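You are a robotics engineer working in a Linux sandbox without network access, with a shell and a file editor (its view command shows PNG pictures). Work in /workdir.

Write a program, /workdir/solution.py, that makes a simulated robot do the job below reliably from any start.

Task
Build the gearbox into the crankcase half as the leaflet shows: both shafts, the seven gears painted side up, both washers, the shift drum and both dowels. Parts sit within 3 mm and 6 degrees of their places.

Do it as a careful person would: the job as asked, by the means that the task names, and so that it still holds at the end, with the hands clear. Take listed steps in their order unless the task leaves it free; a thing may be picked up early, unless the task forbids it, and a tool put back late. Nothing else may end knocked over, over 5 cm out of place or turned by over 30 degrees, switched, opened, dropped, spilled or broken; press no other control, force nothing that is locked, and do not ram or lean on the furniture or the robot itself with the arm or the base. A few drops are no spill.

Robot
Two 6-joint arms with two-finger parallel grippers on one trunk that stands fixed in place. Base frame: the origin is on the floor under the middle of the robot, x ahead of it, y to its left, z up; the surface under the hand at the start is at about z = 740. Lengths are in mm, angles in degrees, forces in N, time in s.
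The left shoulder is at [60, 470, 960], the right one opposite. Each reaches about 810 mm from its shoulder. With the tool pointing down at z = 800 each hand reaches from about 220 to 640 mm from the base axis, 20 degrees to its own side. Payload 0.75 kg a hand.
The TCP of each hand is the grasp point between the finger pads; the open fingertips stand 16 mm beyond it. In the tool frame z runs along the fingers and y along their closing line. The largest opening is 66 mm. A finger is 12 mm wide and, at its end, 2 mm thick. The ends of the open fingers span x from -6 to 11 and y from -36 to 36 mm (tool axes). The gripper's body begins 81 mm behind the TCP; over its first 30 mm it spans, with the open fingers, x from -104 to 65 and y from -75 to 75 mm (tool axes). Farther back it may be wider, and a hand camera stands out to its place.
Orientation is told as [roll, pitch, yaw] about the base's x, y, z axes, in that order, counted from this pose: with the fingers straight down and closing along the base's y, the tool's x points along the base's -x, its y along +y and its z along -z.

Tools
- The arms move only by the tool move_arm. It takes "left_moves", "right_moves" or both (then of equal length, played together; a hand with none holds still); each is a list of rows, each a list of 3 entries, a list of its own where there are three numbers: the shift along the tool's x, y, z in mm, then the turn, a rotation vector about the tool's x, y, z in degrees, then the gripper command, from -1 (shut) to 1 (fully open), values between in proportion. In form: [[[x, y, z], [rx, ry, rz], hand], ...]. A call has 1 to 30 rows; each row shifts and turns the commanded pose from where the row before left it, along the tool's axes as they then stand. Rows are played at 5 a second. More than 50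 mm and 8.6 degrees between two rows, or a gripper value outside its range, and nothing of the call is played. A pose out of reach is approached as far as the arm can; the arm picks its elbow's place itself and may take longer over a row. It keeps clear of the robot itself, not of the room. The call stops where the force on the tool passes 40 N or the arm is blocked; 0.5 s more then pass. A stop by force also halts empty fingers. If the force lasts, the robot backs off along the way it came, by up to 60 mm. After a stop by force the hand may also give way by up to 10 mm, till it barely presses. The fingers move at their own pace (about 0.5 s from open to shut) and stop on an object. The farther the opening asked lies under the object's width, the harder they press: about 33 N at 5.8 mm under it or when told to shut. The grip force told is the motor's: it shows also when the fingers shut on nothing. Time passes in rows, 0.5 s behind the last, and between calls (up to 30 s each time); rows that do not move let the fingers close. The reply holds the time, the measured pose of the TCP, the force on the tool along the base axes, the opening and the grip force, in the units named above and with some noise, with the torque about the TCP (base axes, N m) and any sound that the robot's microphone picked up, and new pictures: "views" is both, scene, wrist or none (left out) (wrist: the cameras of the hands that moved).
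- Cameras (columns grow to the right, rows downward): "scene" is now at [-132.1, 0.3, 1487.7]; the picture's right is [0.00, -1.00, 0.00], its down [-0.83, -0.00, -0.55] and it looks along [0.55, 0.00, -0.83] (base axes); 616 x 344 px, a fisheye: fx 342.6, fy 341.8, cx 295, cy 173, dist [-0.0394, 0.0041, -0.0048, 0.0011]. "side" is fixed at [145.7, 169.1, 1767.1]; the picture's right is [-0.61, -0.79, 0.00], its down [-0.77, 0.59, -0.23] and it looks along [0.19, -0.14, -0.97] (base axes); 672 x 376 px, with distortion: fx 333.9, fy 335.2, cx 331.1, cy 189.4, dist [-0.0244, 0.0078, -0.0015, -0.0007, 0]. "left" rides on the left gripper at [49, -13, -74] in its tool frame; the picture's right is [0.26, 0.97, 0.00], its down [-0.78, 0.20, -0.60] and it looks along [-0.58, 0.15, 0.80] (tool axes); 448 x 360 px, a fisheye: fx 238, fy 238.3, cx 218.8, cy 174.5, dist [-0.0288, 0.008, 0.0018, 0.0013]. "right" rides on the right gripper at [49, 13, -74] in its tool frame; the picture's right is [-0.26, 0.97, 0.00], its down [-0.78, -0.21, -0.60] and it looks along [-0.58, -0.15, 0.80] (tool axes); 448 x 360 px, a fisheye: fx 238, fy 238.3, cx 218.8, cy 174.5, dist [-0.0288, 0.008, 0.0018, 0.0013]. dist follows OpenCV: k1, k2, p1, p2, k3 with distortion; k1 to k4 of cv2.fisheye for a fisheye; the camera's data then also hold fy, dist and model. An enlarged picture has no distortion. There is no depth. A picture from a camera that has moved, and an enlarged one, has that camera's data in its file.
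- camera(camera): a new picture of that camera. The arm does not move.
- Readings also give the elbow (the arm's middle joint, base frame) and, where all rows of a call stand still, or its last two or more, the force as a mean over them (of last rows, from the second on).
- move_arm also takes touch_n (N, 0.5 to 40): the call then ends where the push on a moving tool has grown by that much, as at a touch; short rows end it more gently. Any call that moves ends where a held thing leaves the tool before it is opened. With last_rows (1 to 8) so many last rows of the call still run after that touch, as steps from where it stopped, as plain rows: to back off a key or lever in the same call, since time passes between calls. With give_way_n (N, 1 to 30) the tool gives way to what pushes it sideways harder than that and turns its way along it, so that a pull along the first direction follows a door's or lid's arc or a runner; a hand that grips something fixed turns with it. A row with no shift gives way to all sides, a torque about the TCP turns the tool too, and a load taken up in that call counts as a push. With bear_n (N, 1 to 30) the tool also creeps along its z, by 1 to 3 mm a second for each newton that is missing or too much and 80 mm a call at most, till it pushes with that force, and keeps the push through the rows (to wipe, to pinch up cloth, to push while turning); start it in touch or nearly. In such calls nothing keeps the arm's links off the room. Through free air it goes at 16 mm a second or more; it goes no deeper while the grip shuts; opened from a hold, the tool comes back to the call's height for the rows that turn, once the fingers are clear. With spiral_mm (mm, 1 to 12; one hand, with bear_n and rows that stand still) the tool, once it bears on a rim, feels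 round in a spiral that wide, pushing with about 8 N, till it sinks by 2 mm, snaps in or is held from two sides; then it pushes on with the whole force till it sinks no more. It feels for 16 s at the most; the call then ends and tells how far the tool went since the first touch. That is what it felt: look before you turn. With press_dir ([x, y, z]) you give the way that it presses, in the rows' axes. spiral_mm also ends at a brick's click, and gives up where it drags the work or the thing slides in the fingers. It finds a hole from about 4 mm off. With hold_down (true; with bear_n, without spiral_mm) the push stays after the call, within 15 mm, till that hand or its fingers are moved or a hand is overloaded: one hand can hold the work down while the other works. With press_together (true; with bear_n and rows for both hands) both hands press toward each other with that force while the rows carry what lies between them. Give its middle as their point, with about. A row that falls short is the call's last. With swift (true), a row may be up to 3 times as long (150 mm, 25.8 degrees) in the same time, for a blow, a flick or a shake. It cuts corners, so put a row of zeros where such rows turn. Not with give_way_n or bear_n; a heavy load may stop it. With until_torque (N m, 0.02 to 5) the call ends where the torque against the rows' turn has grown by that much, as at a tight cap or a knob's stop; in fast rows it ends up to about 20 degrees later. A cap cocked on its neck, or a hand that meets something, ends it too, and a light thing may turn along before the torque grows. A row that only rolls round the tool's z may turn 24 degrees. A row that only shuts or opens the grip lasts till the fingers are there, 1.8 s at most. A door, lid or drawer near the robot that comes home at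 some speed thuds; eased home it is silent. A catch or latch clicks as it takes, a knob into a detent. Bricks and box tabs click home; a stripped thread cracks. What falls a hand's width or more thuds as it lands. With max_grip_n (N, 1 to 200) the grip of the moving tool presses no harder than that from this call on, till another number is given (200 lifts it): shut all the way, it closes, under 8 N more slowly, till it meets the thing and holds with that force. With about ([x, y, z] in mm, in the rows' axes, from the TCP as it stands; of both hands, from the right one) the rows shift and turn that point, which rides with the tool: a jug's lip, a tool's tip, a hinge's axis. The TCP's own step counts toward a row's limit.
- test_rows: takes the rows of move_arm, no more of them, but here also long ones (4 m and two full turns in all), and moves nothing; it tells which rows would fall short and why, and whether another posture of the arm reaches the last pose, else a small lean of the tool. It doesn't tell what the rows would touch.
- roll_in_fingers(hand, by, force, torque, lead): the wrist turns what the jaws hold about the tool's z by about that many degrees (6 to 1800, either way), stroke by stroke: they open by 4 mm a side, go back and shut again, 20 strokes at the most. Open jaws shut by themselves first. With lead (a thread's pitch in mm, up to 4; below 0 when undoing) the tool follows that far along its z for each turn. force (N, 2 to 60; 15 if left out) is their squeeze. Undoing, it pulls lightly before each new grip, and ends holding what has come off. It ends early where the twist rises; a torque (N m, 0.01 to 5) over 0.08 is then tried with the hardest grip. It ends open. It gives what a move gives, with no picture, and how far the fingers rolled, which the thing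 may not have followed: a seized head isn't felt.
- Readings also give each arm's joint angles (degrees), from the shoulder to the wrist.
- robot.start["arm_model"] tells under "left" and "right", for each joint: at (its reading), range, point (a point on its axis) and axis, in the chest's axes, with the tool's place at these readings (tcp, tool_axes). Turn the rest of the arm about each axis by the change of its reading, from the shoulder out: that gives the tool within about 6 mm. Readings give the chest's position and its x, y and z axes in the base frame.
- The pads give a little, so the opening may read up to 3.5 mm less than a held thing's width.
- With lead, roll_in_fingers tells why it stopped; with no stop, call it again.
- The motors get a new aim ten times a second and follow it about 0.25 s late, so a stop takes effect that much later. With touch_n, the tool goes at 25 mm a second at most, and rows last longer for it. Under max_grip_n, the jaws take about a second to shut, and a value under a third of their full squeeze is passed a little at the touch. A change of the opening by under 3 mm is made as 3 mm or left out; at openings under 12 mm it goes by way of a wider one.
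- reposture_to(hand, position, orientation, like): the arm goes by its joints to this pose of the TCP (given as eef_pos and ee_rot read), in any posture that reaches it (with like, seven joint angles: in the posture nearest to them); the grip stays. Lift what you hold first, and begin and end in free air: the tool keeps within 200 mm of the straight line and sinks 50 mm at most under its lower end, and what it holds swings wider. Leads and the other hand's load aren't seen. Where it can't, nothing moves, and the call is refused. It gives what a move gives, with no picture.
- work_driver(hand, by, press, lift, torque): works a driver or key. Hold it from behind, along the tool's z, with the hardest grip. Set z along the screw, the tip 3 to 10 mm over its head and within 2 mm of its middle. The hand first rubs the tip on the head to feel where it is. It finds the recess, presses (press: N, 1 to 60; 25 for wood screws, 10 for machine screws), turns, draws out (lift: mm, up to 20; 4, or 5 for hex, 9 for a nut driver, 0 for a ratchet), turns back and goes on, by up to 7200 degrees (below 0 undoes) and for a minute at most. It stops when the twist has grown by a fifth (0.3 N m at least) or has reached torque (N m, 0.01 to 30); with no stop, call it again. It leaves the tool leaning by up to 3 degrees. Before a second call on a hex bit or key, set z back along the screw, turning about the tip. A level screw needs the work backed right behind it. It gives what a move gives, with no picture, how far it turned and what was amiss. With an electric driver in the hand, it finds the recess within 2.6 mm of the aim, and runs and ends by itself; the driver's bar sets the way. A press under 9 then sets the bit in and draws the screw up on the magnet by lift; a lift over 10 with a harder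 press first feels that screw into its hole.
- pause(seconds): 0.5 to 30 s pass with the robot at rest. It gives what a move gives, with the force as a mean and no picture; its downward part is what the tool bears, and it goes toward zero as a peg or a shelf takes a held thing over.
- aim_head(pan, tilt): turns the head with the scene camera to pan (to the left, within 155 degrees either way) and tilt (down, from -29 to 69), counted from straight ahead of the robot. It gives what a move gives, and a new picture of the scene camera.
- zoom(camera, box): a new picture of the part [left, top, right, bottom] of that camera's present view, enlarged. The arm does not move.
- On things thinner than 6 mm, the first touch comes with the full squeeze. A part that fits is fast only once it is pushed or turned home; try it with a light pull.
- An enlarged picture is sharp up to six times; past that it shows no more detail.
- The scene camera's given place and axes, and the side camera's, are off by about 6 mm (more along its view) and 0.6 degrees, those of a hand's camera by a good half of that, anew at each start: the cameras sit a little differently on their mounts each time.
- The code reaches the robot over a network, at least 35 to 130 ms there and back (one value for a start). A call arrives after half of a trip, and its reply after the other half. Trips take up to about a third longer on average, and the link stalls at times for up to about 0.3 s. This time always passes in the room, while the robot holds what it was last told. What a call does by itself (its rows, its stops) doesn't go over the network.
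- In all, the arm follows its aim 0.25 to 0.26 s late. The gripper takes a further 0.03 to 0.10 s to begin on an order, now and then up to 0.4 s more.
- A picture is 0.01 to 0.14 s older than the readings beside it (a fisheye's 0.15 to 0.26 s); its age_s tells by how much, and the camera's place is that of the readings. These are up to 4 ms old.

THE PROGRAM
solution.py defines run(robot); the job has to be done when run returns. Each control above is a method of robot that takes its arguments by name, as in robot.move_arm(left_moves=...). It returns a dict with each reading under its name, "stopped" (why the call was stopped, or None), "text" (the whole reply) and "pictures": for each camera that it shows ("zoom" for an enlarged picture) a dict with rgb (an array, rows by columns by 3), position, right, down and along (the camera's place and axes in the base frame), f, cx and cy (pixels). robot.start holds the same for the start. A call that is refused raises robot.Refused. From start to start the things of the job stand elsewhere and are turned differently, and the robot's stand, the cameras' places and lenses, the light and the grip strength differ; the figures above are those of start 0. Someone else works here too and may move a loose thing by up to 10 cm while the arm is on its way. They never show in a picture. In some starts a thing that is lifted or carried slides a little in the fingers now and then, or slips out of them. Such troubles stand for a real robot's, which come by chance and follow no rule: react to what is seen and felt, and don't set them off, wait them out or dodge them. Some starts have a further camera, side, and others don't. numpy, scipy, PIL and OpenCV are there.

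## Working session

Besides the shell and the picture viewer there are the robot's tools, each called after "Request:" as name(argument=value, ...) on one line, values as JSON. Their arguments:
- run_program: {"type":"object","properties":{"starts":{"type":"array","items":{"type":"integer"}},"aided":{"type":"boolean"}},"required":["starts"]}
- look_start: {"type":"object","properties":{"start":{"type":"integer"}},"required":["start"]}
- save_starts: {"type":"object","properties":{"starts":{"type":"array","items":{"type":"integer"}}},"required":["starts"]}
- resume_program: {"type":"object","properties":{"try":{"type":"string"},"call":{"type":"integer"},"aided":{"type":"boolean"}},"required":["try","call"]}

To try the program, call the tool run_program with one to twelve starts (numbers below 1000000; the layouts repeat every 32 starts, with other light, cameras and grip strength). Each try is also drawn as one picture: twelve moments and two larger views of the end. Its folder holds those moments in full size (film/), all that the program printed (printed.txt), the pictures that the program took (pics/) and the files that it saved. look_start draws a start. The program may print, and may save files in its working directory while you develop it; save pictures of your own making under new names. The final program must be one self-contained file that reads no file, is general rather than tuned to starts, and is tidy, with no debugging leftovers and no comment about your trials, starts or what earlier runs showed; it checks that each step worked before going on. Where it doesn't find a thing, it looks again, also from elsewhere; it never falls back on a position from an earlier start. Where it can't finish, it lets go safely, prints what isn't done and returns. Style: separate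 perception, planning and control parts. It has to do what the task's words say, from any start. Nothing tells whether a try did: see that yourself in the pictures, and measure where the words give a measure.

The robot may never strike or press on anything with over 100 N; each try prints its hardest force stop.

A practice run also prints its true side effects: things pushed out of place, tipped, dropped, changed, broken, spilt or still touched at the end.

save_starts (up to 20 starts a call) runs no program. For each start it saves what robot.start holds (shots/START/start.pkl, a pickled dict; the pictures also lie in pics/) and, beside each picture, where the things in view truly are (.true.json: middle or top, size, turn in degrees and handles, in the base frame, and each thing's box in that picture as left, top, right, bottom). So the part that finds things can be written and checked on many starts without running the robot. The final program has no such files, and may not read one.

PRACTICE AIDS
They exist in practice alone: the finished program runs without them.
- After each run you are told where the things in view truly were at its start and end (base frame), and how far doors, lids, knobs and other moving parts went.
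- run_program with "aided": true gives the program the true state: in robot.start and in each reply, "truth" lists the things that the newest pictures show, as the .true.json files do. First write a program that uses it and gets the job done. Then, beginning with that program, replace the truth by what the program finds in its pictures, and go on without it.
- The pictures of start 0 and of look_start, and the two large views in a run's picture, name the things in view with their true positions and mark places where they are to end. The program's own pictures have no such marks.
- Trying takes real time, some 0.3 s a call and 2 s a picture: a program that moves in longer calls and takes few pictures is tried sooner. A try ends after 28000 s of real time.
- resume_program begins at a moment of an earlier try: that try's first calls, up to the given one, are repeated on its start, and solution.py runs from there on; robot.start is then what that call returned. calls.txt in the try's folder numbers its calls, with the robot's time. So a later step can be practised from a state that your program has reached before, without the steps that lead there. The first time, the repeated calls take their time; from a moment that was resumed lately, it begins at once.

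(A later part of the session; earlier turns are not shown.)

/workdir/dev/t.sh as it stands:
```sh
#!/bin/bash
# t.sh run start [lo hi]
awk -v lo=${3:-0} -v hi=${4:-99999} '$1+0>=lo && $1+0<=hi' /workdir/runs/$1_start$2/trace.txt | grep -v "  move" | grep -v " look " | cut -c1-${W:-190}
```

```bash
cd /workdir && cat dev/q4.py; cat dev/layouts.py; W=200 dev/t.sh 020 44 | grep -v sighting | grep -A14 "plan shift drum" | head -50 | cut -c1-200
```

```text
exec(open('/workdir/dev/fd.py').read())
def idx(h,q,W):
    tool,axes,piv=forward(h,q); r=lambda p: np.cross(UP,p-piv[1])@axes[1]/1000
    L=abs(sum(w*r(p) for p,w in [(piv[2],1),(piv[4],1),(tool.along(-90),1.2)]))
    return L,9*L+W*abs(r(tool.p))
rows=[]
for d in sorted(glob.glob('/workdir/runs/0[12][67 0]_*')):
    if not os.path.exists(d+'/log.pkl'): continue
    log,_=pickle.load(open(d+'/log.pkl','rb')); W=0; prev={}; name=''
    plans={int(l.split()[0]):l for l in open(d+'/trace.txt') if re.match(r'\s*\d+ plan',l)}
    for i,(n,k,r) in enumerate(log):
        if i in plans: name=plans[i].split('plan')[1][:14]
        if 'left_width' not in r: continue
        for h in ('left','right'):
            q=np.array(r[h+'_joint angles'])[[0,1,3,4,5,6]]
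            rws=k.get(h+'_moves')
            if rws and h in prev and q[1]<prev[h][1]-0.4:
                W=(4.4 if 'drum' in name else 1.9 if 'shaft ' in name or 'red' in name else 0.8) if rws[0][2]<-0.99 else 0
                rows.append((round(idx(h,prev[h],W)[1],2),round(idx(h,q,W)[1],2),W,round(prev[h][1],1),round(prev[h][1]-q[1],1),d[-11:],i,name))
            prev[h]=q
for r in sorted(rows,key=lambda r:-r[0])[:30]: print(r)
exec(open('/workdir/dev/fd.py').read())
def layout(i):
    T={}
    for f in glob.glob(f'/workdir/shots/{i}/pics/*.true.json'):
        for t in json.load(open(f))['things']: T[(t['name'],tuple(t['centre']))]=t
    if os.path.isdir(f'/workdir/runs/015_start{i}'):
        T={(t['name'],tuple(t['centre'])):t for t in [n for n in load(f'/workdir/runs/015_start{i}')[1] if n[1]=='truth'][0][2]}
    T=list(T.values()); N={t['name']:np.array(t['centre']) for t in T}
    O=N['main shaft']*[1,1,0]+[-85,188.8,0] if 'main shaft' in N else N['countershaft']*[1,1,0]+[-35,238.8,0]
    base=Pose(-O); bench=Relief.of_surroundings(base,Pose(*pickle.load(open('/workdir/dev/leaf.pkl','rb'))[i])).with_crankcase()
    parts=gearbox(); left=list(T)
    for part in parts:
        key={'gear':part.name.replace(' gear',' marked gear'),'washer':'thrust washer','dowel':'case dowel'}.get(part.name.split()[-1],part.name)
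        c=[t for t in left if t['name']==key]
        if not c: continue
        t=max(c,key=lambda t:t['centre'][1]); left.remove(t); m=np.array(t['centre'])-O
        if t['tilt']<3: part.pose=Pose([*m[:2],t['foot_top_z'][0]])
        else:
            opts=[R for R in leanings([t['tilt']],10) if lowered(bench,part.shape,R,m[None])[1][0]]
            R=min(opts,key=lambda R:abs(lowered(bench,part.shape,R,m[None])[0][0,2]+R[2]@part.shape.middle-m[2])) if opts else about_y(t['tilt'])
            if part.shape is DRUM: R={4:about_z(-90),12:about_z(-7),25:about_z(200),14:about_z(90)}[i]@about_y(t['tilt'])
            part.pose=Pose(m-R@part.shape.middle,R)
    models=[ArmModel(h,base,Pose([49,-13*SIDES[h],-74])) for h in SIDES]
    return O,bench,parts,models
 487 plan shift drum right 2.7 0.6 lean 27 18 44 0.0 ('via', array([-152. ,   -9.5,  757.5]))
 493 measure shift drum 55 141 89 175 0.61 [ 100.82 -101.19  759.24] [ 0.99 -0.12  0.01] moved [-0.9  -0.39  2.04]
 500 at part -1.4 [1.29 1.29 1.35] [-11.8  -8.5   3.8]
 501 gripped 34.2 [0.96 0.6  1.25] [-19.5 -11.7   4.1]
 502 STOPPED stopped in row 8 (right hand): the force on the tool passed its limit at 40 N (the readings are from after the stop); the commanded pose is now the measured one
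 504 TROUBLE holding stopped in row 8 (right hand): the force on the tool passed its limit at 40 N (the readings are from after the stop); the commanded pose is now the measured one
 506 STOPPED stopped in row 9 (right hand): the force on the tool passed its limit at 40 N (the readings are from after the stop); the commanded pose is now the measured one
 508 TROUBLE holding stopped in row 9 (right hand): the force on the tool passed its limit at 40 N (the readings are from after the stop); the commanded pose is now the measured one
 510 STOPPED stopped in row 7 (right hand): the force on the tool passed its limit at 40 N (the readings are from after the stop); the commanded pose is now the measured one
 512 TROUBLE holding stopped in row 7 (right hand): the force on the tool passed its limit at 40 N (the readings are from after the stop); the commanded pose is now the measured one
 514 STOPPED stopped in row 6 (right hand): the force on the tool passed its limit at 40 N (the readings are from after the stop); the commanded pose is now the measured one
 519 TROUBLE shift drum stopped in row 6 (right hand): the force on the tool passed its limit at 40 N (the readings are from after the stop); the commanded pose is now the measured one
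 519 comb [  47.   -120.    771.46] 492 225 0.16327398318201392 right
 522 comb [ 60.91 -29.13 777.13] 133 69 0.7898868326451813 right
 525 comb [ 44.03 -41.35 776.14] 75 37 0.3298133665707413 right
```

```bash
cd /workdir; wc -l src/*.py; cat dev/mk.sh dev/base.py dev/rec.py
```

```text
    18 src/00_head.py
   151 src/10_geometry.py
    88 src/20_models.py
   352 src/22_parts.py
   102 src/24_bench.py
   334 src/30_perception.py
    86 src/32_partfit.py
   268 src/34_finder.py
   380 src/40_planning.py
   213 src/50_control.py
   510 src/60_job.py
  2502 total
#!/bin/bash
cd /workdir; cat src/*.py dev/rec.py "$@" > solution.py; python3 -m py_compile solution.py && python3 -m pyflakes solution.py 2>/dev/null | head
def show(part, view, pose, **k):
    k = {a: (b.p, b.R) if isinstance(b, Pose) else b for a, b in k.items()}
    REC.note('fit', part.name, view.pose.p, view.pose.R, pose.p, pose.R, k, view.project(visible_edges(part.shape, view, pose).points))
def true_poses(job, truth):
    T = {t['name']: np.array(t['centre']) for t in truth}
    O = T['main shaft'] * [1,1,0] + [-85.0, 188.8, 0]
    left = list(truth)
    for part in job.parts:
        key = {'gear': part.name.replace(' gear', ' marked gear'), 'washer': 'thrust washer', 'dowel': 'case dowel'}.get(part.name.split()[-1], part.name)
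        c = [t for t in left if t['name'] == key]
        if not c: trace('no truth', part.name); continue
        t = max(c, key=lambda t: t['centre'][1]); left.remove(t)
        part.pose = Pose([*(np.array(t['centre']) - O)[:2], t['foot_top_z'][0]])
    return O
_follow = Arm.follow
def follow(s, postures, *a, **k):
    try: _follow(s, postures, *a, **k)
    finally: trace('    move', len(postures), s.tool.p, 'miss', s.model.tool(postures[-1]).p - s.tool.p, 'F', s.force, 'lead', s.command - s.q, 'w', s.width)
Arm.follow = follow
# ---- development only: records all calls, so that a try can be replayed offline ----
import pickle as _pickle, time as _time, traceback as _tb
np.set_printoptions(linewidth=200, suppress=True, precision=2)
_TRACE = open('trace.txt', 'w')
def _strip(r):
    r = dict(r)
    r['pictures'] = {n: {k: v for k, v in p.items() if k != 'rgb'} for n, p in r.get('pictures', {}).items()}
    return r
class Recorder:
    def __init__(s, robot):
        s._r = robot; s.start = robot.start; s.Refused = robot.Refused
        s.log = [('start', {}, _strip(robot.start))]; s.notes = []; s.truth = {}; s.t0 = _time.time()
        s._truth(robot.start)
    def _truth(s, r):
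        if r.get('truth'): s.truth = r['truth']
    def __getattr__(s, name):
        def call(**k):
            try: r = getattr(s._r, name)(**k)
            except s.Refused as e:
                s.log.append((name, k, {'refused': str(e)})); trace('REFUSED', name, e); raise
            s.log.append((name, k, _strip(r))); s._truth(r)
            if r.get('stopped'): trace('STOPPED', r['stopped'])
            return r
        return call
    def note(s, *a): s.notes.append((len(s.log) - 1,) + a)
    def save(s): _pickle.dump((s.log, s.notes), open('log.pkl', 'wb'))
REC = None
def trace(*a):
    print(f'{len(REC.log)-1:4d}', *a, file=_TRACE); _TRACE.flush()
def run(robot):
    global REC
    REC = Recorder(robot)
    try: main(REC)
    except Exception: print(_tb.format_exc()[-1500:]); trace(_tb.format_exc())
    finally: REC.save(); print('calls', len(REC.log), 'real', round(_time.time() - REC.t0), 'cpu', round(_time.process_time()))
```

```bash
cd /workdir; cat src/60_job.py | head -420
```

```text
# ======================================================================================
# The job: looking round the workplace, and fitting the parts
# ======================================================================================

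class Workplace:
    """The arms, the bench and the parts. It moves the arms about and keeps track of the parts."""

    def __init__(self, robot):
        self.robot = robot
        self.arms = {hand: Arm(robot, hand) for hand in SIDES}
        self.parts = gearbox()
        self.working = None
        self.snags = np.zeros((0, 3))
        self.hunches, self.letdowns = [], []
        self.looks = 0
        self.surroundings = self.bench = self.scene = self.scene_balance = None

    def relief(self, *without):
        """The bench with all parts but these, and with the places where the fingers have met something."""
        return self.bench.with_parts([part for part in self.parts if part not in without]).with_points(self.snags)

    def missing(self, shape=None):
        return [part for part in self.parts if part.pose is None and shape in (None, part.shape)]

    def set_up(self):
        """Finds the crankcase, the leaflet and the parts, and learns where the arms truly are."""
        for arm in self.arms.values():
            arm.anchor()
            arm.follow([PARKED])
        base = self.find_bench()
        for arm in self.arms.values():
            arm.model = ArmModel(arm.hand, base, arm.stated_mount)
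        unseen = self.scan_scene(False)
        for arm in self.arms.values():
            self.calibrate(arm)
        self.comb(self.low_places, 6, False, unseen)
        self.comb(self.low_places, 10, True)

    def find_bench(self):
        """Places the scene camera and the fixed things. Returns the base frame in the bench frame."""
        for pan, tilt in ((0, 52), (8, 46), (-8, 58)):
            picture = self.robot.aim_head(pan=pan, tilt=tilt)["pictures"]["scene"]
            base = find_case(View(picture, stated_pose(picture))).pose.inverse()
            self.scene = View(picture, base @ stated_pose(picture))
            zoomed = self.robot.zoom(camera="scene", box=box_round(self.scene, CASE_EDGES.points, 60))
            close = View(zoomed["pictures"]["zoom"], self.scene.pose)
            fit = locate_camera([close], stiffness(10, 10, 15, 0.7, 0.7, 0.7))
            trace("case", fit.matched, fit.expected, base.inverse().p)
            if fit.share > 0.5:
                self.scene.pose = close.pose = fit.pose
                self.scene_balance = white_balance(close)
                self.scene.blockers = [Relief.of_surroundings(base, None).with_crankcase()]
                self.surroundings = Relief.of_surroundings(base, find_leaflet(self.scene).pose)
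                self.bench = self.surroundings.with_crankcase()
                return base
        raise Trouble("the crankcase is not to be seen")

    def calibrate(self, arm):
        self.use(arm)
        for _ in range(12):
            self.travel(arm, survey_posture(arm.model, self.relief(), arm.q))
            view = self.look(arm)
            if len(arm.model.sightings) >= 7:
                arm.balance = arm.balance * white_balance(view)
                return
        raise Trouble(f"the {arm.hand} hand's camera does not find the crankcase")

    def use(self, arm):
        """Parks the arm that has been working, unless it is this one."""
        if self.working not in (None, arm):
            self.travel(self.working, PARKED)
        if arm and arm is not self.working:
            arm.anchor()
        self.working = arm

    def travel(self, arm, q, part=None, held=None):
        points = gripper_points(arm.width)[::3]
        if part:
            points = np.vstack([points, held.apply(part.shape.hull)])
        postures = route(arm.model, self.relief(part), arm.q, q, points, bool(part))
        if postures is None:
            raise Trouble("there is no free way")
        arm.follow(postures, pace=15 if part else 45, still=2)

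    def look(self, arm, part=None):
        """A picture from the hand's camera. Where the crankcase shows in it, the arm learns from it."""
        view = arm.picture()
        view.blockers = [Fingers(arm.tool, arm.width), *self.parts]
        doubt = arm.model.doubt(arm.q)
        loose = stiffness(20, 20, 20, 5, 5, 5)
        if np.sqrt(np.diag(doubt)[3:]).max() > 0.4:
            fit = search_camera(view, loose)
        else:
            fit = locate_camera([view], np.linalg.inv(doubt))
            guess, view.pose = view.pose, fit.pose
            fit = locate_camera([view], loose, (2, 1.5))
            view.pose = guess
        trace("look", arm.hand, fit.matched, fit.expected, view.pose.change_to(fit.pose))
        if fit.matched > 50 and fit.share > 0.5:
            arm.model.learn(arm.q, fit)
        view.pose = arm.model.camera(arm.q)
        view.blockers = [Fingers(arm.tool, arm.width), self.bench, *(p for p in self.parts if p is not part)]
        return view

    def close_up(self, arm, view, points):
        points = points[view.framed(points)]
        if len(points) == 0:
            return view
        close = arm.picture(box_round(view, points, 40))
        close.blockers = view.blockers
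        return close

    def places(self, wanted):
        """The wanted ones of places all over the mat, at the height of a small part."""
        places = grid(np.arange(*MAT[:2], 10), np.arange(*MAT[2:], 10), [0])
        places[:, 2] = self.bench.height(places) + 12
        return places[wanted(places)]

    def view_of(self, points, frame, distance, slant):
        """An enlarged view that holds the frame, from where a hand's camera sees these points well."""
        self.looks += 1
        options = [(*lookout(arm.model, self.relief(), points, distance, slant, self.looks), arm)
                   for arm in self.arms.values()]
        _, q, arm = min(options, key=lambda option: option[0] + (option[2] is not self.working))
        if q is None:
            return None
        self.use(arm)
        self.travel(arm, q)
        return self.close_up(arm, self.look(arm), frame)

    def identify(self, views, wanted, tumbled):
        """Gives the missing parts the poses in which these views show them.

        Where parts may have tumbled there is more to mistake for them, so each sighting gets a close look."""
        for shape in (COUNTERSHAFT, MAIN_SHAFT, *GEARS.values(), DRUM, WASHER, DOWEL):
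            for sighting in search(views, self.bench, self.parts, shape, wanted, tumbled)[:4] if self.missing(shape) else []:
                for part in self.missing(shape)[:1]:
                    if tumbled and sighting.merit > least_merit(shape) - 0.13:
                        self.inspect(part, sighting.pose)
                    elif sighting.merit > least_merit(shape):
                        part.pose = sighting.pose
                        trace("found", part.name, part.pose.p, part.pose.axis)

    def inspect(self, part, pose):
        """Takes a close look at a pose that the part may have. What shows there is kept as a hunch."""
        def near(places):
            return norm(places[..., :2] - middle[:2], axis=-1) < 15

        shape, middle = part.shape, pose.apply(part.shape.middle)
        if sum(near(hunch.pose.apply(shape.middle)) for owner, hunch in self.hunches if owner is part) > 1:
            return
        hull = pose.apply(shape.hull[::3])
        view = self.view_of(hull[hull[:, 2] > middle[2]], middle + (hull - middle) * 1.2 + circle(len(hull)) * 10, 200, 28)
        found = search([view], self.bench, self.parts, shape, near, True) if view else []
        hunch = found[0] if found else Sighting(pose, 0.0)
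        hunch.merit -= 0.1 * sum(near(place) for owner, place in self.letdowns if owner is shape)
        self.hunches.append((part, hunch))
        trace("inspected", part.name, middle, round(hunch.merit, 2), hunch.pose.apply(shape.middle), hunch.pose.axis)
        show(part, view, hunch.pose, balance=self.working.balance) if view else None
        if hunch.merit > least_merit(shape) + 0.05:
            part.pose = hunch.pose

    def open_places(self, places):
        return self.surroundings.height(places, 3) <= MAT_Z

    def low_places(self, places):
        return self.open_places(places) & (self.bench.height(places, -2) < RACK_Z + 2)

    def scan_scene(self, tumbled):
        """Looks for the missing parts with the scene camera. Returns the places that it cannot see."""
        self.use(None)
        views = []
        for corner in grid([-213, -10], [-360, -141, 79], [MAT_Z]):
            box = box_round(self.scene, corner + grid([0, 205], [0, 219], [0, 50]), 40)
            picture = self.robot.zoom(camera="scene", box=box)["pictures"]["zoom"]
            views.append(View(picture, self.scene.pose, self.scene_balance, [self.bench, *self.parts]))
        self.identify(views, self.low_places, tumbled)
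        places = self.places(self.low_places)
        return places[~np.any([view.sees(places - UP * 10) for view in views], 0)]

    def comb(self, wanted, looks, tumbled, places=None):
        """Looks at the wanted places, or just at these of them, with the hands' cameras till no part is missing."""
        places = self.places(wanted) if places is None else places
        for _ in range(looks):
            if not self.missing() or len(places) == 0:
                return
            near = norm(places[:, None, :2] - places[:, :2], axis=2) < 85
            near = near[near.sum(1).argmax()]
            trace("comb", places[near].mean(0), len(places), near.sum())
            view = self.view_of(places[near][::4], places[near].mean(0) + circle(12) * 105, 250, 12)
            if view:
                self.identify([view], wanted, tumbled)
            places = places[~view.sees(places) if view else ~near]

    def best_hunch(self, part, leniency):
        """The likeliest pose that close looks have given for the part, if it falls short by no more than this."""
        hunches = [hunch for owner, hunch in self.hunches if owner is part]
        best = max(hunches, key=lambda hunch: hunch.merit, default=None)
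        return best.pose if best and best.merit > least_merit(part.shape) - leniency else None

    def find_again(self, part):
        """Looks for a part that is not where it was: in the seats near there, round about, and then everywhere."""
        def nearby(places):
            return self.open_places(places) & (norm(places[..., :2] - last_seen[:2], axis=-1) < 125)

        last_seen = CASE_MIDDLE if part.last_seen is None else part.last_seen
        self.hunches = []
        for seat in sorted(open_seats(self.parts, part.shape), key=lambda seat: norm(seat.pose.p - last_seen)):
            if part.pose is None and norm((seat.pose.p - last_seen)[:2]) < 30:
                self.inspect(part, seat.pose)
        self.comb(nearby, 4, True)
        if part.pose is None and not self.best_hunch(part, 0):
            self.comb(self.low_places, 4, True, self.scan_scene(True))
        if not self.best_hunch(part, 0.05):
            self.comb(self.open_places, 8, True)
        part.pose = part.pose or self.best_hunch(part, 0.2)
        if part.pose is None:
            raise Hopeless("it is nowhere to be seen")
        for twin in self.parts:
            if twin.shape is part.shape and not twin.fitted and twin.seat.holds(part.pose):
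                part.pose, twin.pose, twin.fitted = twin.pose, part.pose, True
                trace("found seated", twin.name)
                return

    def measure(self, arm, part):
        """Measures a loose part from close by. Tells whether it is there."""
        view = self.look(arm, part)
        first = measure_resting([view], part.shape, settled(self.relief(part), part.shape, part.pose), 12)
        close = self.close_up(arm, view, first.pose.apply(part.shape.hull))
        fit = measure_resting([close], part.shape, first.pose, 1.5)
        trace("measure", part.name, first.matched, first.expected, fit.matched, fit.expected, round(likeness(close, part.shape, fit.pose), 2), fit.pose.p, fit.pose.axis, "moved", fit.pose.p - part.pose.p)
        show(part, close, fit.pose)
        there = merit(close, part.shape, fit) > 0.36 or merit(view, part.shape, first) > 0.5
        if there:
            part.pose = fit.pose
        return there

    def measure_held(self, arm, part, held):
        """The pose in the tool's frame of the part that the arm holds; None if it cannot be made out."""
        shape, part.pose = part.shape, arm.tool @ held
        view = self.look(arm, part)
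        tool, guess = arm.tool, arm.tool @ held
        sunk = [guess.raised(-depth) for depth in ((0, 16, 32) if shape.length > 50 else (0,))]
        starts = [start for pose in sunk for start in slid_poses(view, shape, tool, pose, 9, range(-36, 37, 12))]
        rough = measure_held(view, shape, tool, guess, starts).pose
        close = self.close_up(arm, view, np.vstack([guess.apply(shape.hull), rough.apply(shape.hull)]))
        starts = [start for pose in (guess, rough) for start in slid_poses(close, shape, tool, pose, 2.5)]
        fit = measure_held(close, shape, tool, guess, starts)
        if fit.share < 0.7:
            slid = [guess.shifted(tool.R @ shift) for shift in grid([-5, 0, 5], [0], [-5, 0, 5])]
            slid += [guess.raised(-depth) for depth in range(10, 41, 5) if shape.length > 50]
            starts = [start for pose in slid for start in slid_poses(close, shape, tool, pose, 2.5, range(-24, 25, 12))]
            fit = measure_held(close, shape, tool, guess, [fit.pose, *starts])
        if fit.share > 0.5:
            off_middle = tool.local(fit.pose.along(fit.pose.local(tool.apply(PINCH))[2]))[1]
            arm.model.fingers = arm.model.fingers.shifted([0, 0.6 * off_middle, 0])
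        now = arm.tool.inverse() @ fit.pose
        trace("held", part.name, fit.matched, fit.expected, "shift", now.p - held.p, "turn", turn_vector(swing(held.axis, now.axis)), "w", arm.width)
        show(part, close, fit.pose, tool=tool, guess=guess, width=arm.width, balance=arm.balance)
        return now if fit.share > 0.25 else None

    def measure_seated(self, arm, part, seat):
        """Measures a part that was left in this seat. Tells whether it is there."""
        view = self.look(arm, part)
        close = self.close_up(arm, view, seat.pose.apply(part.shape.hull))
        fit = measure_seated([close], part.shape, seat)
        trace("seated", part.name, fit.matched, fit.expected, round(likeness(close, part.shape, fit.pose), 2), fit.pose.p - seat.pose.p, fit.pose.axis)
        show(part, close, fit.pose)
        part.pose = fit.pose
        return fit.share > 0.25


class Fitter:
    """Takes the parts up and fits them, one after the other."""
    CARRIES, TROUBLES = 12, 6  # the most for one part

    def __init__(self, workplace):
        self.place = workplace
        self.parts = workplace.parts
        self.models = [arm.model for arm in workplace.arms.values()]

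    def plan_for(self, part, pose, seat, *without):
        return plan_carry(self.models, self.place.relief(part, *without), part.shape, pose, seat)

    def plan(self, part):
        """The next carry towards fitting this part, and what it moves: the part, or one that is in the way.

        Of two like parts, the handier one is taken."""
        loose = [p for p in self.parts if p.pose is not None and not p.fitted]
        options = [(twin, pose) for twin in loose if twin.shape is part.shape for pose in like_poses(part.shape, twin.pose)]
        plans = [(self.plan_for(twin, pose, part.seat), twin, pose) for twin, pose in options]
        carry, twin, pose = min(plans, key=lambda plan: cost_of(plan[0]))
        twin.pose = part.pose
        part.pose = pose
        if carry is None or carry.take.cost + carry.take.grasp.cost > 2.5:
            near = sorted(loose, key=lambda other: norm((other.middle - part.middle)[:2]) - other.shape.length / 2)
            for other in [p for p in near if p is not part and norm(p.middle - part.middle) < 130][:3]:
                gain = min(cost_of(carry), 99) - cost_of(self.plan_for(part, part.pose, part.seat, other))
                clearing = gain > 2 and plan_clearing(self.models, self.place.relief(other), other, part.middle, gain - 1)
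                if clearing:
                    trace("plan clearing", other.name, round(gain, 1), round(clearing.cost, 1), clearing.seat.pose.p)
                    return other, clearing
        if carry is None and len(self.place.snags):
            self.place.snags = self.place.snags[:0]
            return self.plan(part)
        if carry is None:
            raise Hopeless("there is no way to take it")
        trace("plan", part.name, carry.take.model.hand, round(carry.take.cost, 1), round(carry.leave.cost, 1), "lean", round(angle_between(carry.take.tool.axis, -UP)), round(angle_between(carry.leave.tool.axis, -UP)), carry.take.grasp.grip.height, carry.take.grasp.roll, "" if carry.seat is part.seat else ("via", carry.seat.pose.p))
        return part, carry

    def approach(self, arm, part, stance):
        """Brings the open hand over the part and measures it there. Returns the stance that suits it then."""
        arm.opening = OPEN
        for _ in range(3):
            over = stance.tool.raised(height_over_pinch(part.pose, stance.grasp) + HOVER)
            self.place.travel(arm, arm.model.joints(over))
            if not self.place.measure(arm, part):
                self.place.letdowns.append((part.shape, part.middle))
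                raise Lost("it is not where it was seen")
            planned = stance.tool
            stance = pick_stance(arm.model, self.place.relief(part), part.pose, stance.grasp, planned)
            if stance is None:
                raise Trouble("it cannot be taken as planned")
            if norm(planned.change_to(stance.tool)[3:]) < 15:
                break
        return stance

    def take(self, arm, part, stance):
        """Grips the part and draws it out of what it stands in. Returns the grasp that came of it."""
        stance = self.approach(arm, part, stance)
        aim, grasp, top = stance.tool, stance.grasp, height_over_pinch(part.pose, stance.grasp)
        arm.opening = stance.opening
        arm.settle(aim.raised(top + 16), PINCH, 1.8, 6)
        if top > 12:
            arm.go_straight(aim.raised(10))
        arm.settle(aim.raised(6), PINCH, 0.9, 4)
        if grasp.grip.ledge is not None:
            left = arm.slide(aim.raised(-4), PINCH, 2.5, 6.5, 0.9) - 4
            arm.ease()
        else:
            left = arm.slide(aim, PINCH, 4, 6, 0.9)
        trace("at part", round(left, 1), arm.miss(aim, PINCH), arm.force)
        if left > 4:
            tips = gripper_points(stance.opening)
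            self.place.snags = np.vstack([self.place.snags, arm.tool.apply(tips[tips[:, 2] > FINGERTIP - 1])])
            raise Lost("the fingers met something on their way down")
        arm.grip(0)
        trace("gripped", arm.width, arm.miss(aim, PINCH), arm.force)
        if not -4 < arm.width - grasp.grip.width < 1.5:
            arm.grip(stance.opening)
            self.place.letdowns.append((part.shape, part.middle))
            raise Lost("the fingers did not close on it")
        arm.held_width, arm.payload = arm.width, part.shape.weight
        self.place.snags, self.place.letdowns = self.place.snags[:0], []
        height = grasp.held.local(PINCH)[2]
        free = [0, 1, 0] if abs(grasp.held.axis[1]) > 0.5 else [1, 0, 1]
        middle, axis = arm.tool.local(part.pose.along(height)), unit(part.pose.axis @ arm.tool.R * free)
        held = Pose(middle * [1, 0, 1] - axis * height, swing(grasp.held.axis, axis) @ grasp.held.R)
        sunk = self.place.relief(part).height(part.pose.p) - part.pose.p[2]
        if sunk > 5 and part.pose.axis[2] > 0.95:
            arm.slide(arm.tool.raised(sunk + 1), held.p, 6, 22, 1.5, 0.5)
        return Grasp(part.shape, grasp.grip, held)

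    def bring(self, arm, part, grasp, stance, seat):
        """Carries the part over the seat and measures how it sits in the fingers.

        Returns the stance that suits that."""
        relief = self.place.relief(part)
        if seat.carrier:
            top = seat.carrier.pose.along(seat.carrier.shape.length)
            seat = Seat(Pose((*top[:2], seat.pose.p[2])), seat.mouth, seat.carrier)
        for attempt in range(3):
            hover = 22 + 8 * (part.shape.length > 50) + 12 * (attempt == 2)
            over = stance.tool.raised(seat.mouth - (stance.tool @ grasp.held).p[2] + hover)
            self.place.travel(arm, arm.model.joints(over), part, grasp.held)
            matters = seat.depth or (part.shape.slender and seat.pose.axis[2] > 0.5)
            held = self.place.measure_held(arm, part, grasp.held) if matters else grasp.held
            if held is None:
                continue
            grasp.held = held
            planned, stance = stance.tool, seat_stance(arm.model, relief, seat, grasp, stance.tool)
            if stance is None:
                raise Misheld("it sits badly in the fingers")
            trace("replanned", round(stance.cost, 1), planned.change_to(stance.tool))
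            if norm(planned.change_to(stance.tool)[3:]) < 8 or attempt == 2:
                return stance
        raise Misheld("it cannot be made out in the fingers")

    def insert(self, arm, stance, seat):
        """Lowers the part into its seat."""
        aim, foot = stance.tool, stance.grasp.held.p
        depth = seat.mouth - aim.apply(foot)[2]
        arm.settle(aim.raised(depth + 11), foot, 2.0, 5)
        if seat.depth == 0:
            arm.settle(aim.raised(5), foot, 3, 3)
            arm.slide(aim.raised(-2), foot, 2.5, 7, 0.9, 1.5)
        else:
            arm.slide(aim.raised(depth + 3), foot, 3, 8, 1.5)
            arm.settle(aim.raised(depth + 3), foot, 1.0 if seat.carrier else 0.7, 3, 3)
            trace("over mouth", arm.miss(aim.raised(depth), foot))
            inside = aim.raised(max(0, depth - 6))
            left = arm.slide(inside, foot, 3, 7, 1.5, 0.4)
            trace("entered", round(left, 1), arm.miss(aim, foot), arm.force)
            if left > 2.5:
                arm.feel_in(3, 6)
                if arm.miss(inside, foot)[2] < -2.5:
                    raise Trouble("it does not find its way in")
            left = arm.slide(aim, foot, 12 if seat.carrier else 4, 11, 2 if seat.carrier else 1, 0.7)
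            trace("down", round(left, 1), arm.miss(aim, foot), arm.force)
            if left > max(3.5, depth - 8):
                raise Trouble("it does not go in")
        if arm.force[2] + arm.payload > 4:
            arm.ease()

    def let_go(self, arm, part, stance, seat):
        """Opens the hand, draws it off, and looks whether the part has stayed in its seat."""
        arm.grip(stance.opening)
        part.pose = seat.pose
        top = max(seat.mouth, seat.pose.apply(part.shape.hull)[:, 2].max())
        arm.rise(top - arm.tool.apply(PINCH)[2] + 25)
```

```bash
cd /workdir; tail -n +421 src/60_job.py; cat src/50_control.py
```

```text
        arm.grip(OPEN)
        if seat is not part.seat:
            return
        if not self.place.measure_seated(arm, part, seat):
            raise Lost("it is not in its seat")
        part.fitted = part.pose.p[2] < seat.pose.p[2] + 3

    def deliver(self, arm, part, grasp, stance, seat):
        """Leaves the part that the arm holds in a seat."""
        for tries_left in (2, 1, 0):
            try:
                stance = self.bring(arm, part, grasp, stance, seat)
                self.insert(arm, stance, seat)
                break
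            except Trouble as trouble:
                trace("TROUBLE holding", trouble)
                if arm.held_width is not None:
                    arm.rise(15)
                if arm.held_width is None or not tries_left or isinstance(trouble, Misheld):
                    raise
        self.let_go(arm, part, stance, seat)

    def set_aside(self, arm, part, grasp):
        """Puts the part that the arm holds down in a free place, to be taken anew."""
        relief = self.place.relief(part)
        for tilt in (0, 90):
            options = [(seat_stance(arm.model, relief, seat, grasp), seat) for seat in spare_seats(relief, part.shape, tilt)]
            stance, seat = min(options, key=lambda option: cost_of(option[0]), default=(None, None))
            if stance:
                self.place.travel(arm, arm.model.joints(stance.tool.raised(seat.depth + 22)), part, grasp.held)
                self.insert(arm, stance, seat)
                self.let_go(arm, part, stance, seat)
                return

    def carry(self, part, plan):
        """Carries out a plan. If it goes wrong, the hand is taken away empty, and a lost part is looked for."""
        arm = self.place.arms[plan.take.model.hand]
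        try:
            self.place.use(arm)
            grasp = self.take(arm, part, plan.take)
            try:
                self.deliver(arm, part, grasp, plan.leave, plan.seat)
            finally:
                if arm.held_width is not None:
                    self.set_aside(arm, part, grasp)
        except Trouble as trouble:
            if isinstance(trouble, (Lost, Halted)) or arm.held_width is not None:
                part.last_seen, part.pose = arm.tool.apply(PINCH), None
            self.withdraw(arm)
            raise

    def withdraw(self, arm):
        """Takes the hand up and away after a step that failed."""
        if arm.opening == 0:
            arm.grip(min(OPEN, arm.width + 8))
        arm.rise(max(20, TRAVEL_Z + FINGERTIP - arm.tool.p[2]))
        arm.grip(OPEN)

    def install(self, part):
        """Tries till the part is seen in its seat. Tells whether it is."""
        troubles = 0
        for _ in range(self.CARRIES):
            try:
                for lost in self.place.missing():
                    if lost is part or lost.last_seen is not None:
                        self.place.find_again(lost)
                if not part.fitted:
                    self.carry(*self.plan(part))
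            except Trouble as trouble:
                print(f"{part.name}: {trouble}")
                trace("TROUBLE", part.name, trouble)
                troubles += self.TROUBLES if isinstance(trouble, Hopeless) else 1
            if part.fitted or troubles >= self.TROUBLES:
                break
        return part.fitted


def main(robot):
    workplace = Workplace(robot)
    try:
        workplace.set_up()
        fitter = Fitter(workplace)
        for part in workplace.parts:
            if not fitter.install(part):
                break
        workplace.use(None)
    except Trouble as trouble:
        print(f"Stopped: {trouble}")
    undone = [part.name for part in workplace.parts if not part.fitted]
    print("Not fitted: " + ", ".join(undone) if undone else "The gearbox is built.")
# ======================================================================================
# Control
# ======================================================================================

class Trouble(Exception):
    """A step did not work out."""


class Halted(Trouble):
    """The robot ended a move before its last row."""


class Lost(Trouble):
    """The part is not where it should be."""


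class Misheld(Trouble):
    """The part cannot be fitted as it sits in the fingers."""


class Hopeless(Trouble):
    """Another try would change nothing."""


class Arm:
    """One arm. It brings the true tool where it is wanted, though the joints are soft and stick.

    A joint rests at its command less a lead: its sag, its friction against the way it moves,
    and a bias, which is measured in free air."""
    SAG = np.array([0, 1.1, 0.57, 3.3, 2.5, 0])
    FRICTION = np.array([0.14, 0.42, 0.24, 0.12, 0.15, 0.16])
    FRICTION_BY_LOAD = np.array([0, 0.45, 0, 0, 0, 0])

    def __init__(self, robot, hand):
        self.robot, self.hand = robot, hand
        self.take(robot.start)
        self.command, self.bias, self.side = self.q, np.zeros(6), np.zeros(6)
        self.opening = OPEN
        self.held_width, self.payload = None, 0.0
        self.balance = np.ones(3)
        self.stated_mount = self.reading.inverse() @ stated_pose(robot.start["pictures"][hand])
        self.model = ArmModel(hand, Pose(), self.stated_mount)

    def take(self, reply):
        R = Rotation.from_euler("xyz", reply[self.hand + "_ee_rot"], degrees=True).as_matrix()
        self.reading = Pose(reply[self.hand + "_eef_pos"], R @ FINGERS_DOWN)
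        self.q = inverse(self.hand, self.reading)
        self.angles = list(reply[self.hand + "_joint angles"])
        self.width = reply[self.hand + "_width"]
        self.force = np.array(reply[self.hand + "_wrist_force"])

    @property
    def tool(self):
        return self.model.tool(self.q)

    def lead(self, q, side):
        tool, axes, pivots = forward(self.hand, q)
        load = np.zeros(6)
        for place, weight, borne_by in [(pivots[2], 1.0, 2), (pivots[4], 1.0, 4), (tool.along(-90), 1.2, 6)]:
            load[:borne_by] += weight / 1000 * (np.cross(UP, place - pivots) * axes).sum(1)[:borne_by]
        burden = self.payload * (np.cross(UP, tool.p - pivots) * axes).sum(1) * RAD / JOINT_STIFFNESS
        return self.bias - self.SAG * load - burden + side * (self.FRICTION + self.FRICTION_BY_LOAD * np.abs(load))

    def anchor(self):
        """Makes the present pose the commanded one, for where the robot has chosen its own."""
        self.take(self.robot.pause(seconds=0.5))
        turn_angles = Rotation.from_matrix(self.reading.R @ FINGERS_DOWN).as_euler("xyz", degrees=True)
        self.command, self.side, self.bias = self.q, np.zeros(6), np.zeros(6)
        try:
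            self.take(self.robot.reposture_to(hand=self.hand, position=self.reading.p.tolist(),
                                              orientation=turn_angles.tolist(), like=self.angles))
        except self.robot.Refused:
            pass

    def play_rows(self, steps, **options):
        grip = float(np.clip(2 * self.opening / OPEN - 1, -1, 1))
        rows = [[step.p.tolist(), turn_vector(step.R).tolist(), grip] for step in steps]
        reply = self.robot.move_arm(**{self.hand + "_moves": rows}, **options)
        self.take(reply)
        return reply

    def check_hold(self):
        if self.held_width is not None and self.width < min(self.held_width - 5, self.held_width / 2):
            self.held_width, self.payload = None, 0.0
            raise Lost("it left the fingers")

    def send(self, commands, **options):
        """Commands these postures, one row each."""
        for first in range(0, len(commands), 30):
            batch = commands[first:first + 30]
            poses = [forward(self.hand, q)[0] for q in [self.command] + batch]
            reply = self.play_rows([a.inverse() @ b for a, b in zip(poses, poses[1:])], **options)
            self.command = batch[-1]
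            if reply["stopped"] or "out of reach" in reply["text"]:
                self.anchor()
                self.check_hold()
                raise Halted(reply["stopped"] or "a pose was out of reach")
            self.check_hold()

    def rows_between(self, start, end, pace):
        """Postures from one to another that lie near enough together to be rows."""
        count = 1
        while True:
            postures = np.linspace(start, end, count + 1)
            poses = [forward(self.hand, q)[0] for q in postures]
            steps = np.array([a.change_to(b) for a, b in zip(poses, poses[1:])])
            excess = max(norm(steps[:, :3], axis=1).max() / pace, norm(steps[:, 3:], axis=1).max() / 8)
            if excess <= 1:
                return list(postures[1:])
            count = max(count + 1, int(count * excess))

    def follow(self, postures, pace=40.0, still=0, push=None):
        """Goes through these postures. Without a push on the commands it is taken to be in free air."""
        commands, before = [self.command], self.q
        extra = np.zeros(6) if push is None else push
        if np.abs(postures[-1] - self.q).max() > 15:
            self.bias *= 0.3
        for q in postures:
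            side = np.clip((q - before) / 0.04, -1, 1)
            if abs(side[1] - self.side[1]) > 0.7 and abs(side[1]) == 1:
                commands += self.rows_between(commands[-1], before + self.lead(before, side) + extra, 40)
            commands += self.rows_between(commands[-1], q + self.lead(q, side) + extra, pace)
            before, self.side = q, side
        self.send(commands[1:] + commands[-1:] * still)
        if push is None:
            self.bias += 0.55 * np.abs(self.side) * np.clip(before - self.q, -1, 1)

    def correction(self, aim, point, height_matters, leeway, trifle=0.0):
        """The joints' change that brings a point of the tool to where the aim has it.

        A turn within the leeway is left. The shoulder sticks most, so it is not raised by a
        trifle; the other joints make up for it."""
        tool = self.tool
        miss = np.concatenate([aim.apply(point) - tool.apply(point), turn_vector(aim.R @ tool.R.T)])
        miss[3:] *= np.clip(1 - leeway / (norm(miss[3:]) + 1e-6), 0, 1)
        weights = np.array([10, 10, height_matters, 2.5, 2.5, 1.0])
        J = self.model.jacobian(self.q, tool.apply(point)) * weights[:, None]
        damping = np.full(6, 0.3)
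        move = np.linalg.solve(J.T @ J + np.diag(damping), J.T @ (miss * weights))
        if -trifle < move[1] < trifle / 3:
            damping[1] = 1e6
            move = np.linalg.solve(J.T @ J + np.diag(damping), J.T @ (miss * weights))
        return move

    def miss(self, aim, point):
        return aim.apply(point) - self.tool.apply(point)

    def settle(self, aim, point, sideways, height, rounds=5):
        """Brings a point of the tool to where the aim has it, in free air."""
        for _ in range(rounds):
            miss = self.miss(aim, point)
            if norm(miss[:2]) < sideways and abs(miss[2]) < height and angle_between(aim.axis, self.tool.axis) < 1.0:
                break
            self.follow([self.q + self.correction(aim, point, 1.5 / height, 0.4, 0.4)], pace=25)

    def slide(self, aim, point, step, force, near=0.7, play=0.0):
        """Takes a point of the tool straight up or down till it is near the aim, a step at a time.

        A sideways miss within the play is left, so that a hole or a shaft can guide the part.
        It gives up where it is stuck and pushes with this force. Returns the height that is left."""
        way, push, stuck = np.sign(self.miss(aim, point)[2]), 0.0, 0
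        for _ in range(60):
            miss = self.miss(aim, point)
            left, pressure = way * miss[2], -way * (self.force[2] + self.payload)
            if left < near or (stuck > 1 and pressure > force) or pressure > force + 8 or stuck > 7:
                break
            rise = self.model.jacobian(self.q, self.tool.apply(point))[2]
            yielding = (rise**2 / JOINT_STIFFNESS).sum()
            stride = min(left, step, yielding * (4 if pressure > force - 2 else 16))
            excused = miss * [1, 1, 0] * min(1, play / (norm(miss[:2]) + 1e-6))
            goal = aim.raised(-way * (left - stride)).shifted(-excused)
            self.follow([self.q + self.correction(goal, point, 6, 1.2)], 8, push=way * push * rise / JOINT_STIFFNESS)
            lag = stride - (left - way * self.miss(aim, point)[2])
            stuck = stuck + 1 if lag > 0.6 * stride else 0
            push = max(-1.0, push + 0.6 * lag / yielding + 0.8 * (stuck > 1))
        return way * self.miss(aim, point)[2]

    def feel_in(self, width, force):
        """Lets the robot bear down and feel round for a hole."""
        reply = self.play_rows([Pose()], bear_n=force, spiral_mm=width, press_dir=(-UP @ self.tool.R).tolist())
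        trace("felt", self.tool.p, [line for line in reply["text"].split("\n") if not line.startswith(("left", "right", "chest", "head"))])
        self.anchor()
        trace("anchored", self.tool.p)
        self.check_hold()

    def ease(self):
        """Takes the push off."""
        self.follow([self.q], push=np.zeros(6))

    def go_straight(self, goal, pace=25.0):
        postures = straight(self.model, self.tool, goal, 12)
        if postures is None:
            raise Trouble("the way is out of reach")
        self.follow(postures, pace)

    def rise(self, height):
        self.go_straight(lifted(self.model, self.tool, self.tool.p[2] + height) or self.tool)

    def grip(self, opening, force=200):
        self.opening, self.held_width, self.payload = opening, None, 0.0
        self.send([self.command] * 2, max_grip_n=force)

    def picture(self, box=None):
        """A view from the hand's camera, placed by the arm's model."""
        if box is None:
            picture = self.robot.camera(camera=self.hand)["pictures"][self.hand]
        else:
            picture = self.robot.zoom(camera=self.hand, box=box)["pictures"]["zoom"]
        self.reading = stated_pose(picture) @ self.stated_mount.inverse()
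        self.q = inverse(self.hand, self.reading)
        return View(picture, self.model.camera(self.q), self.balance)
```

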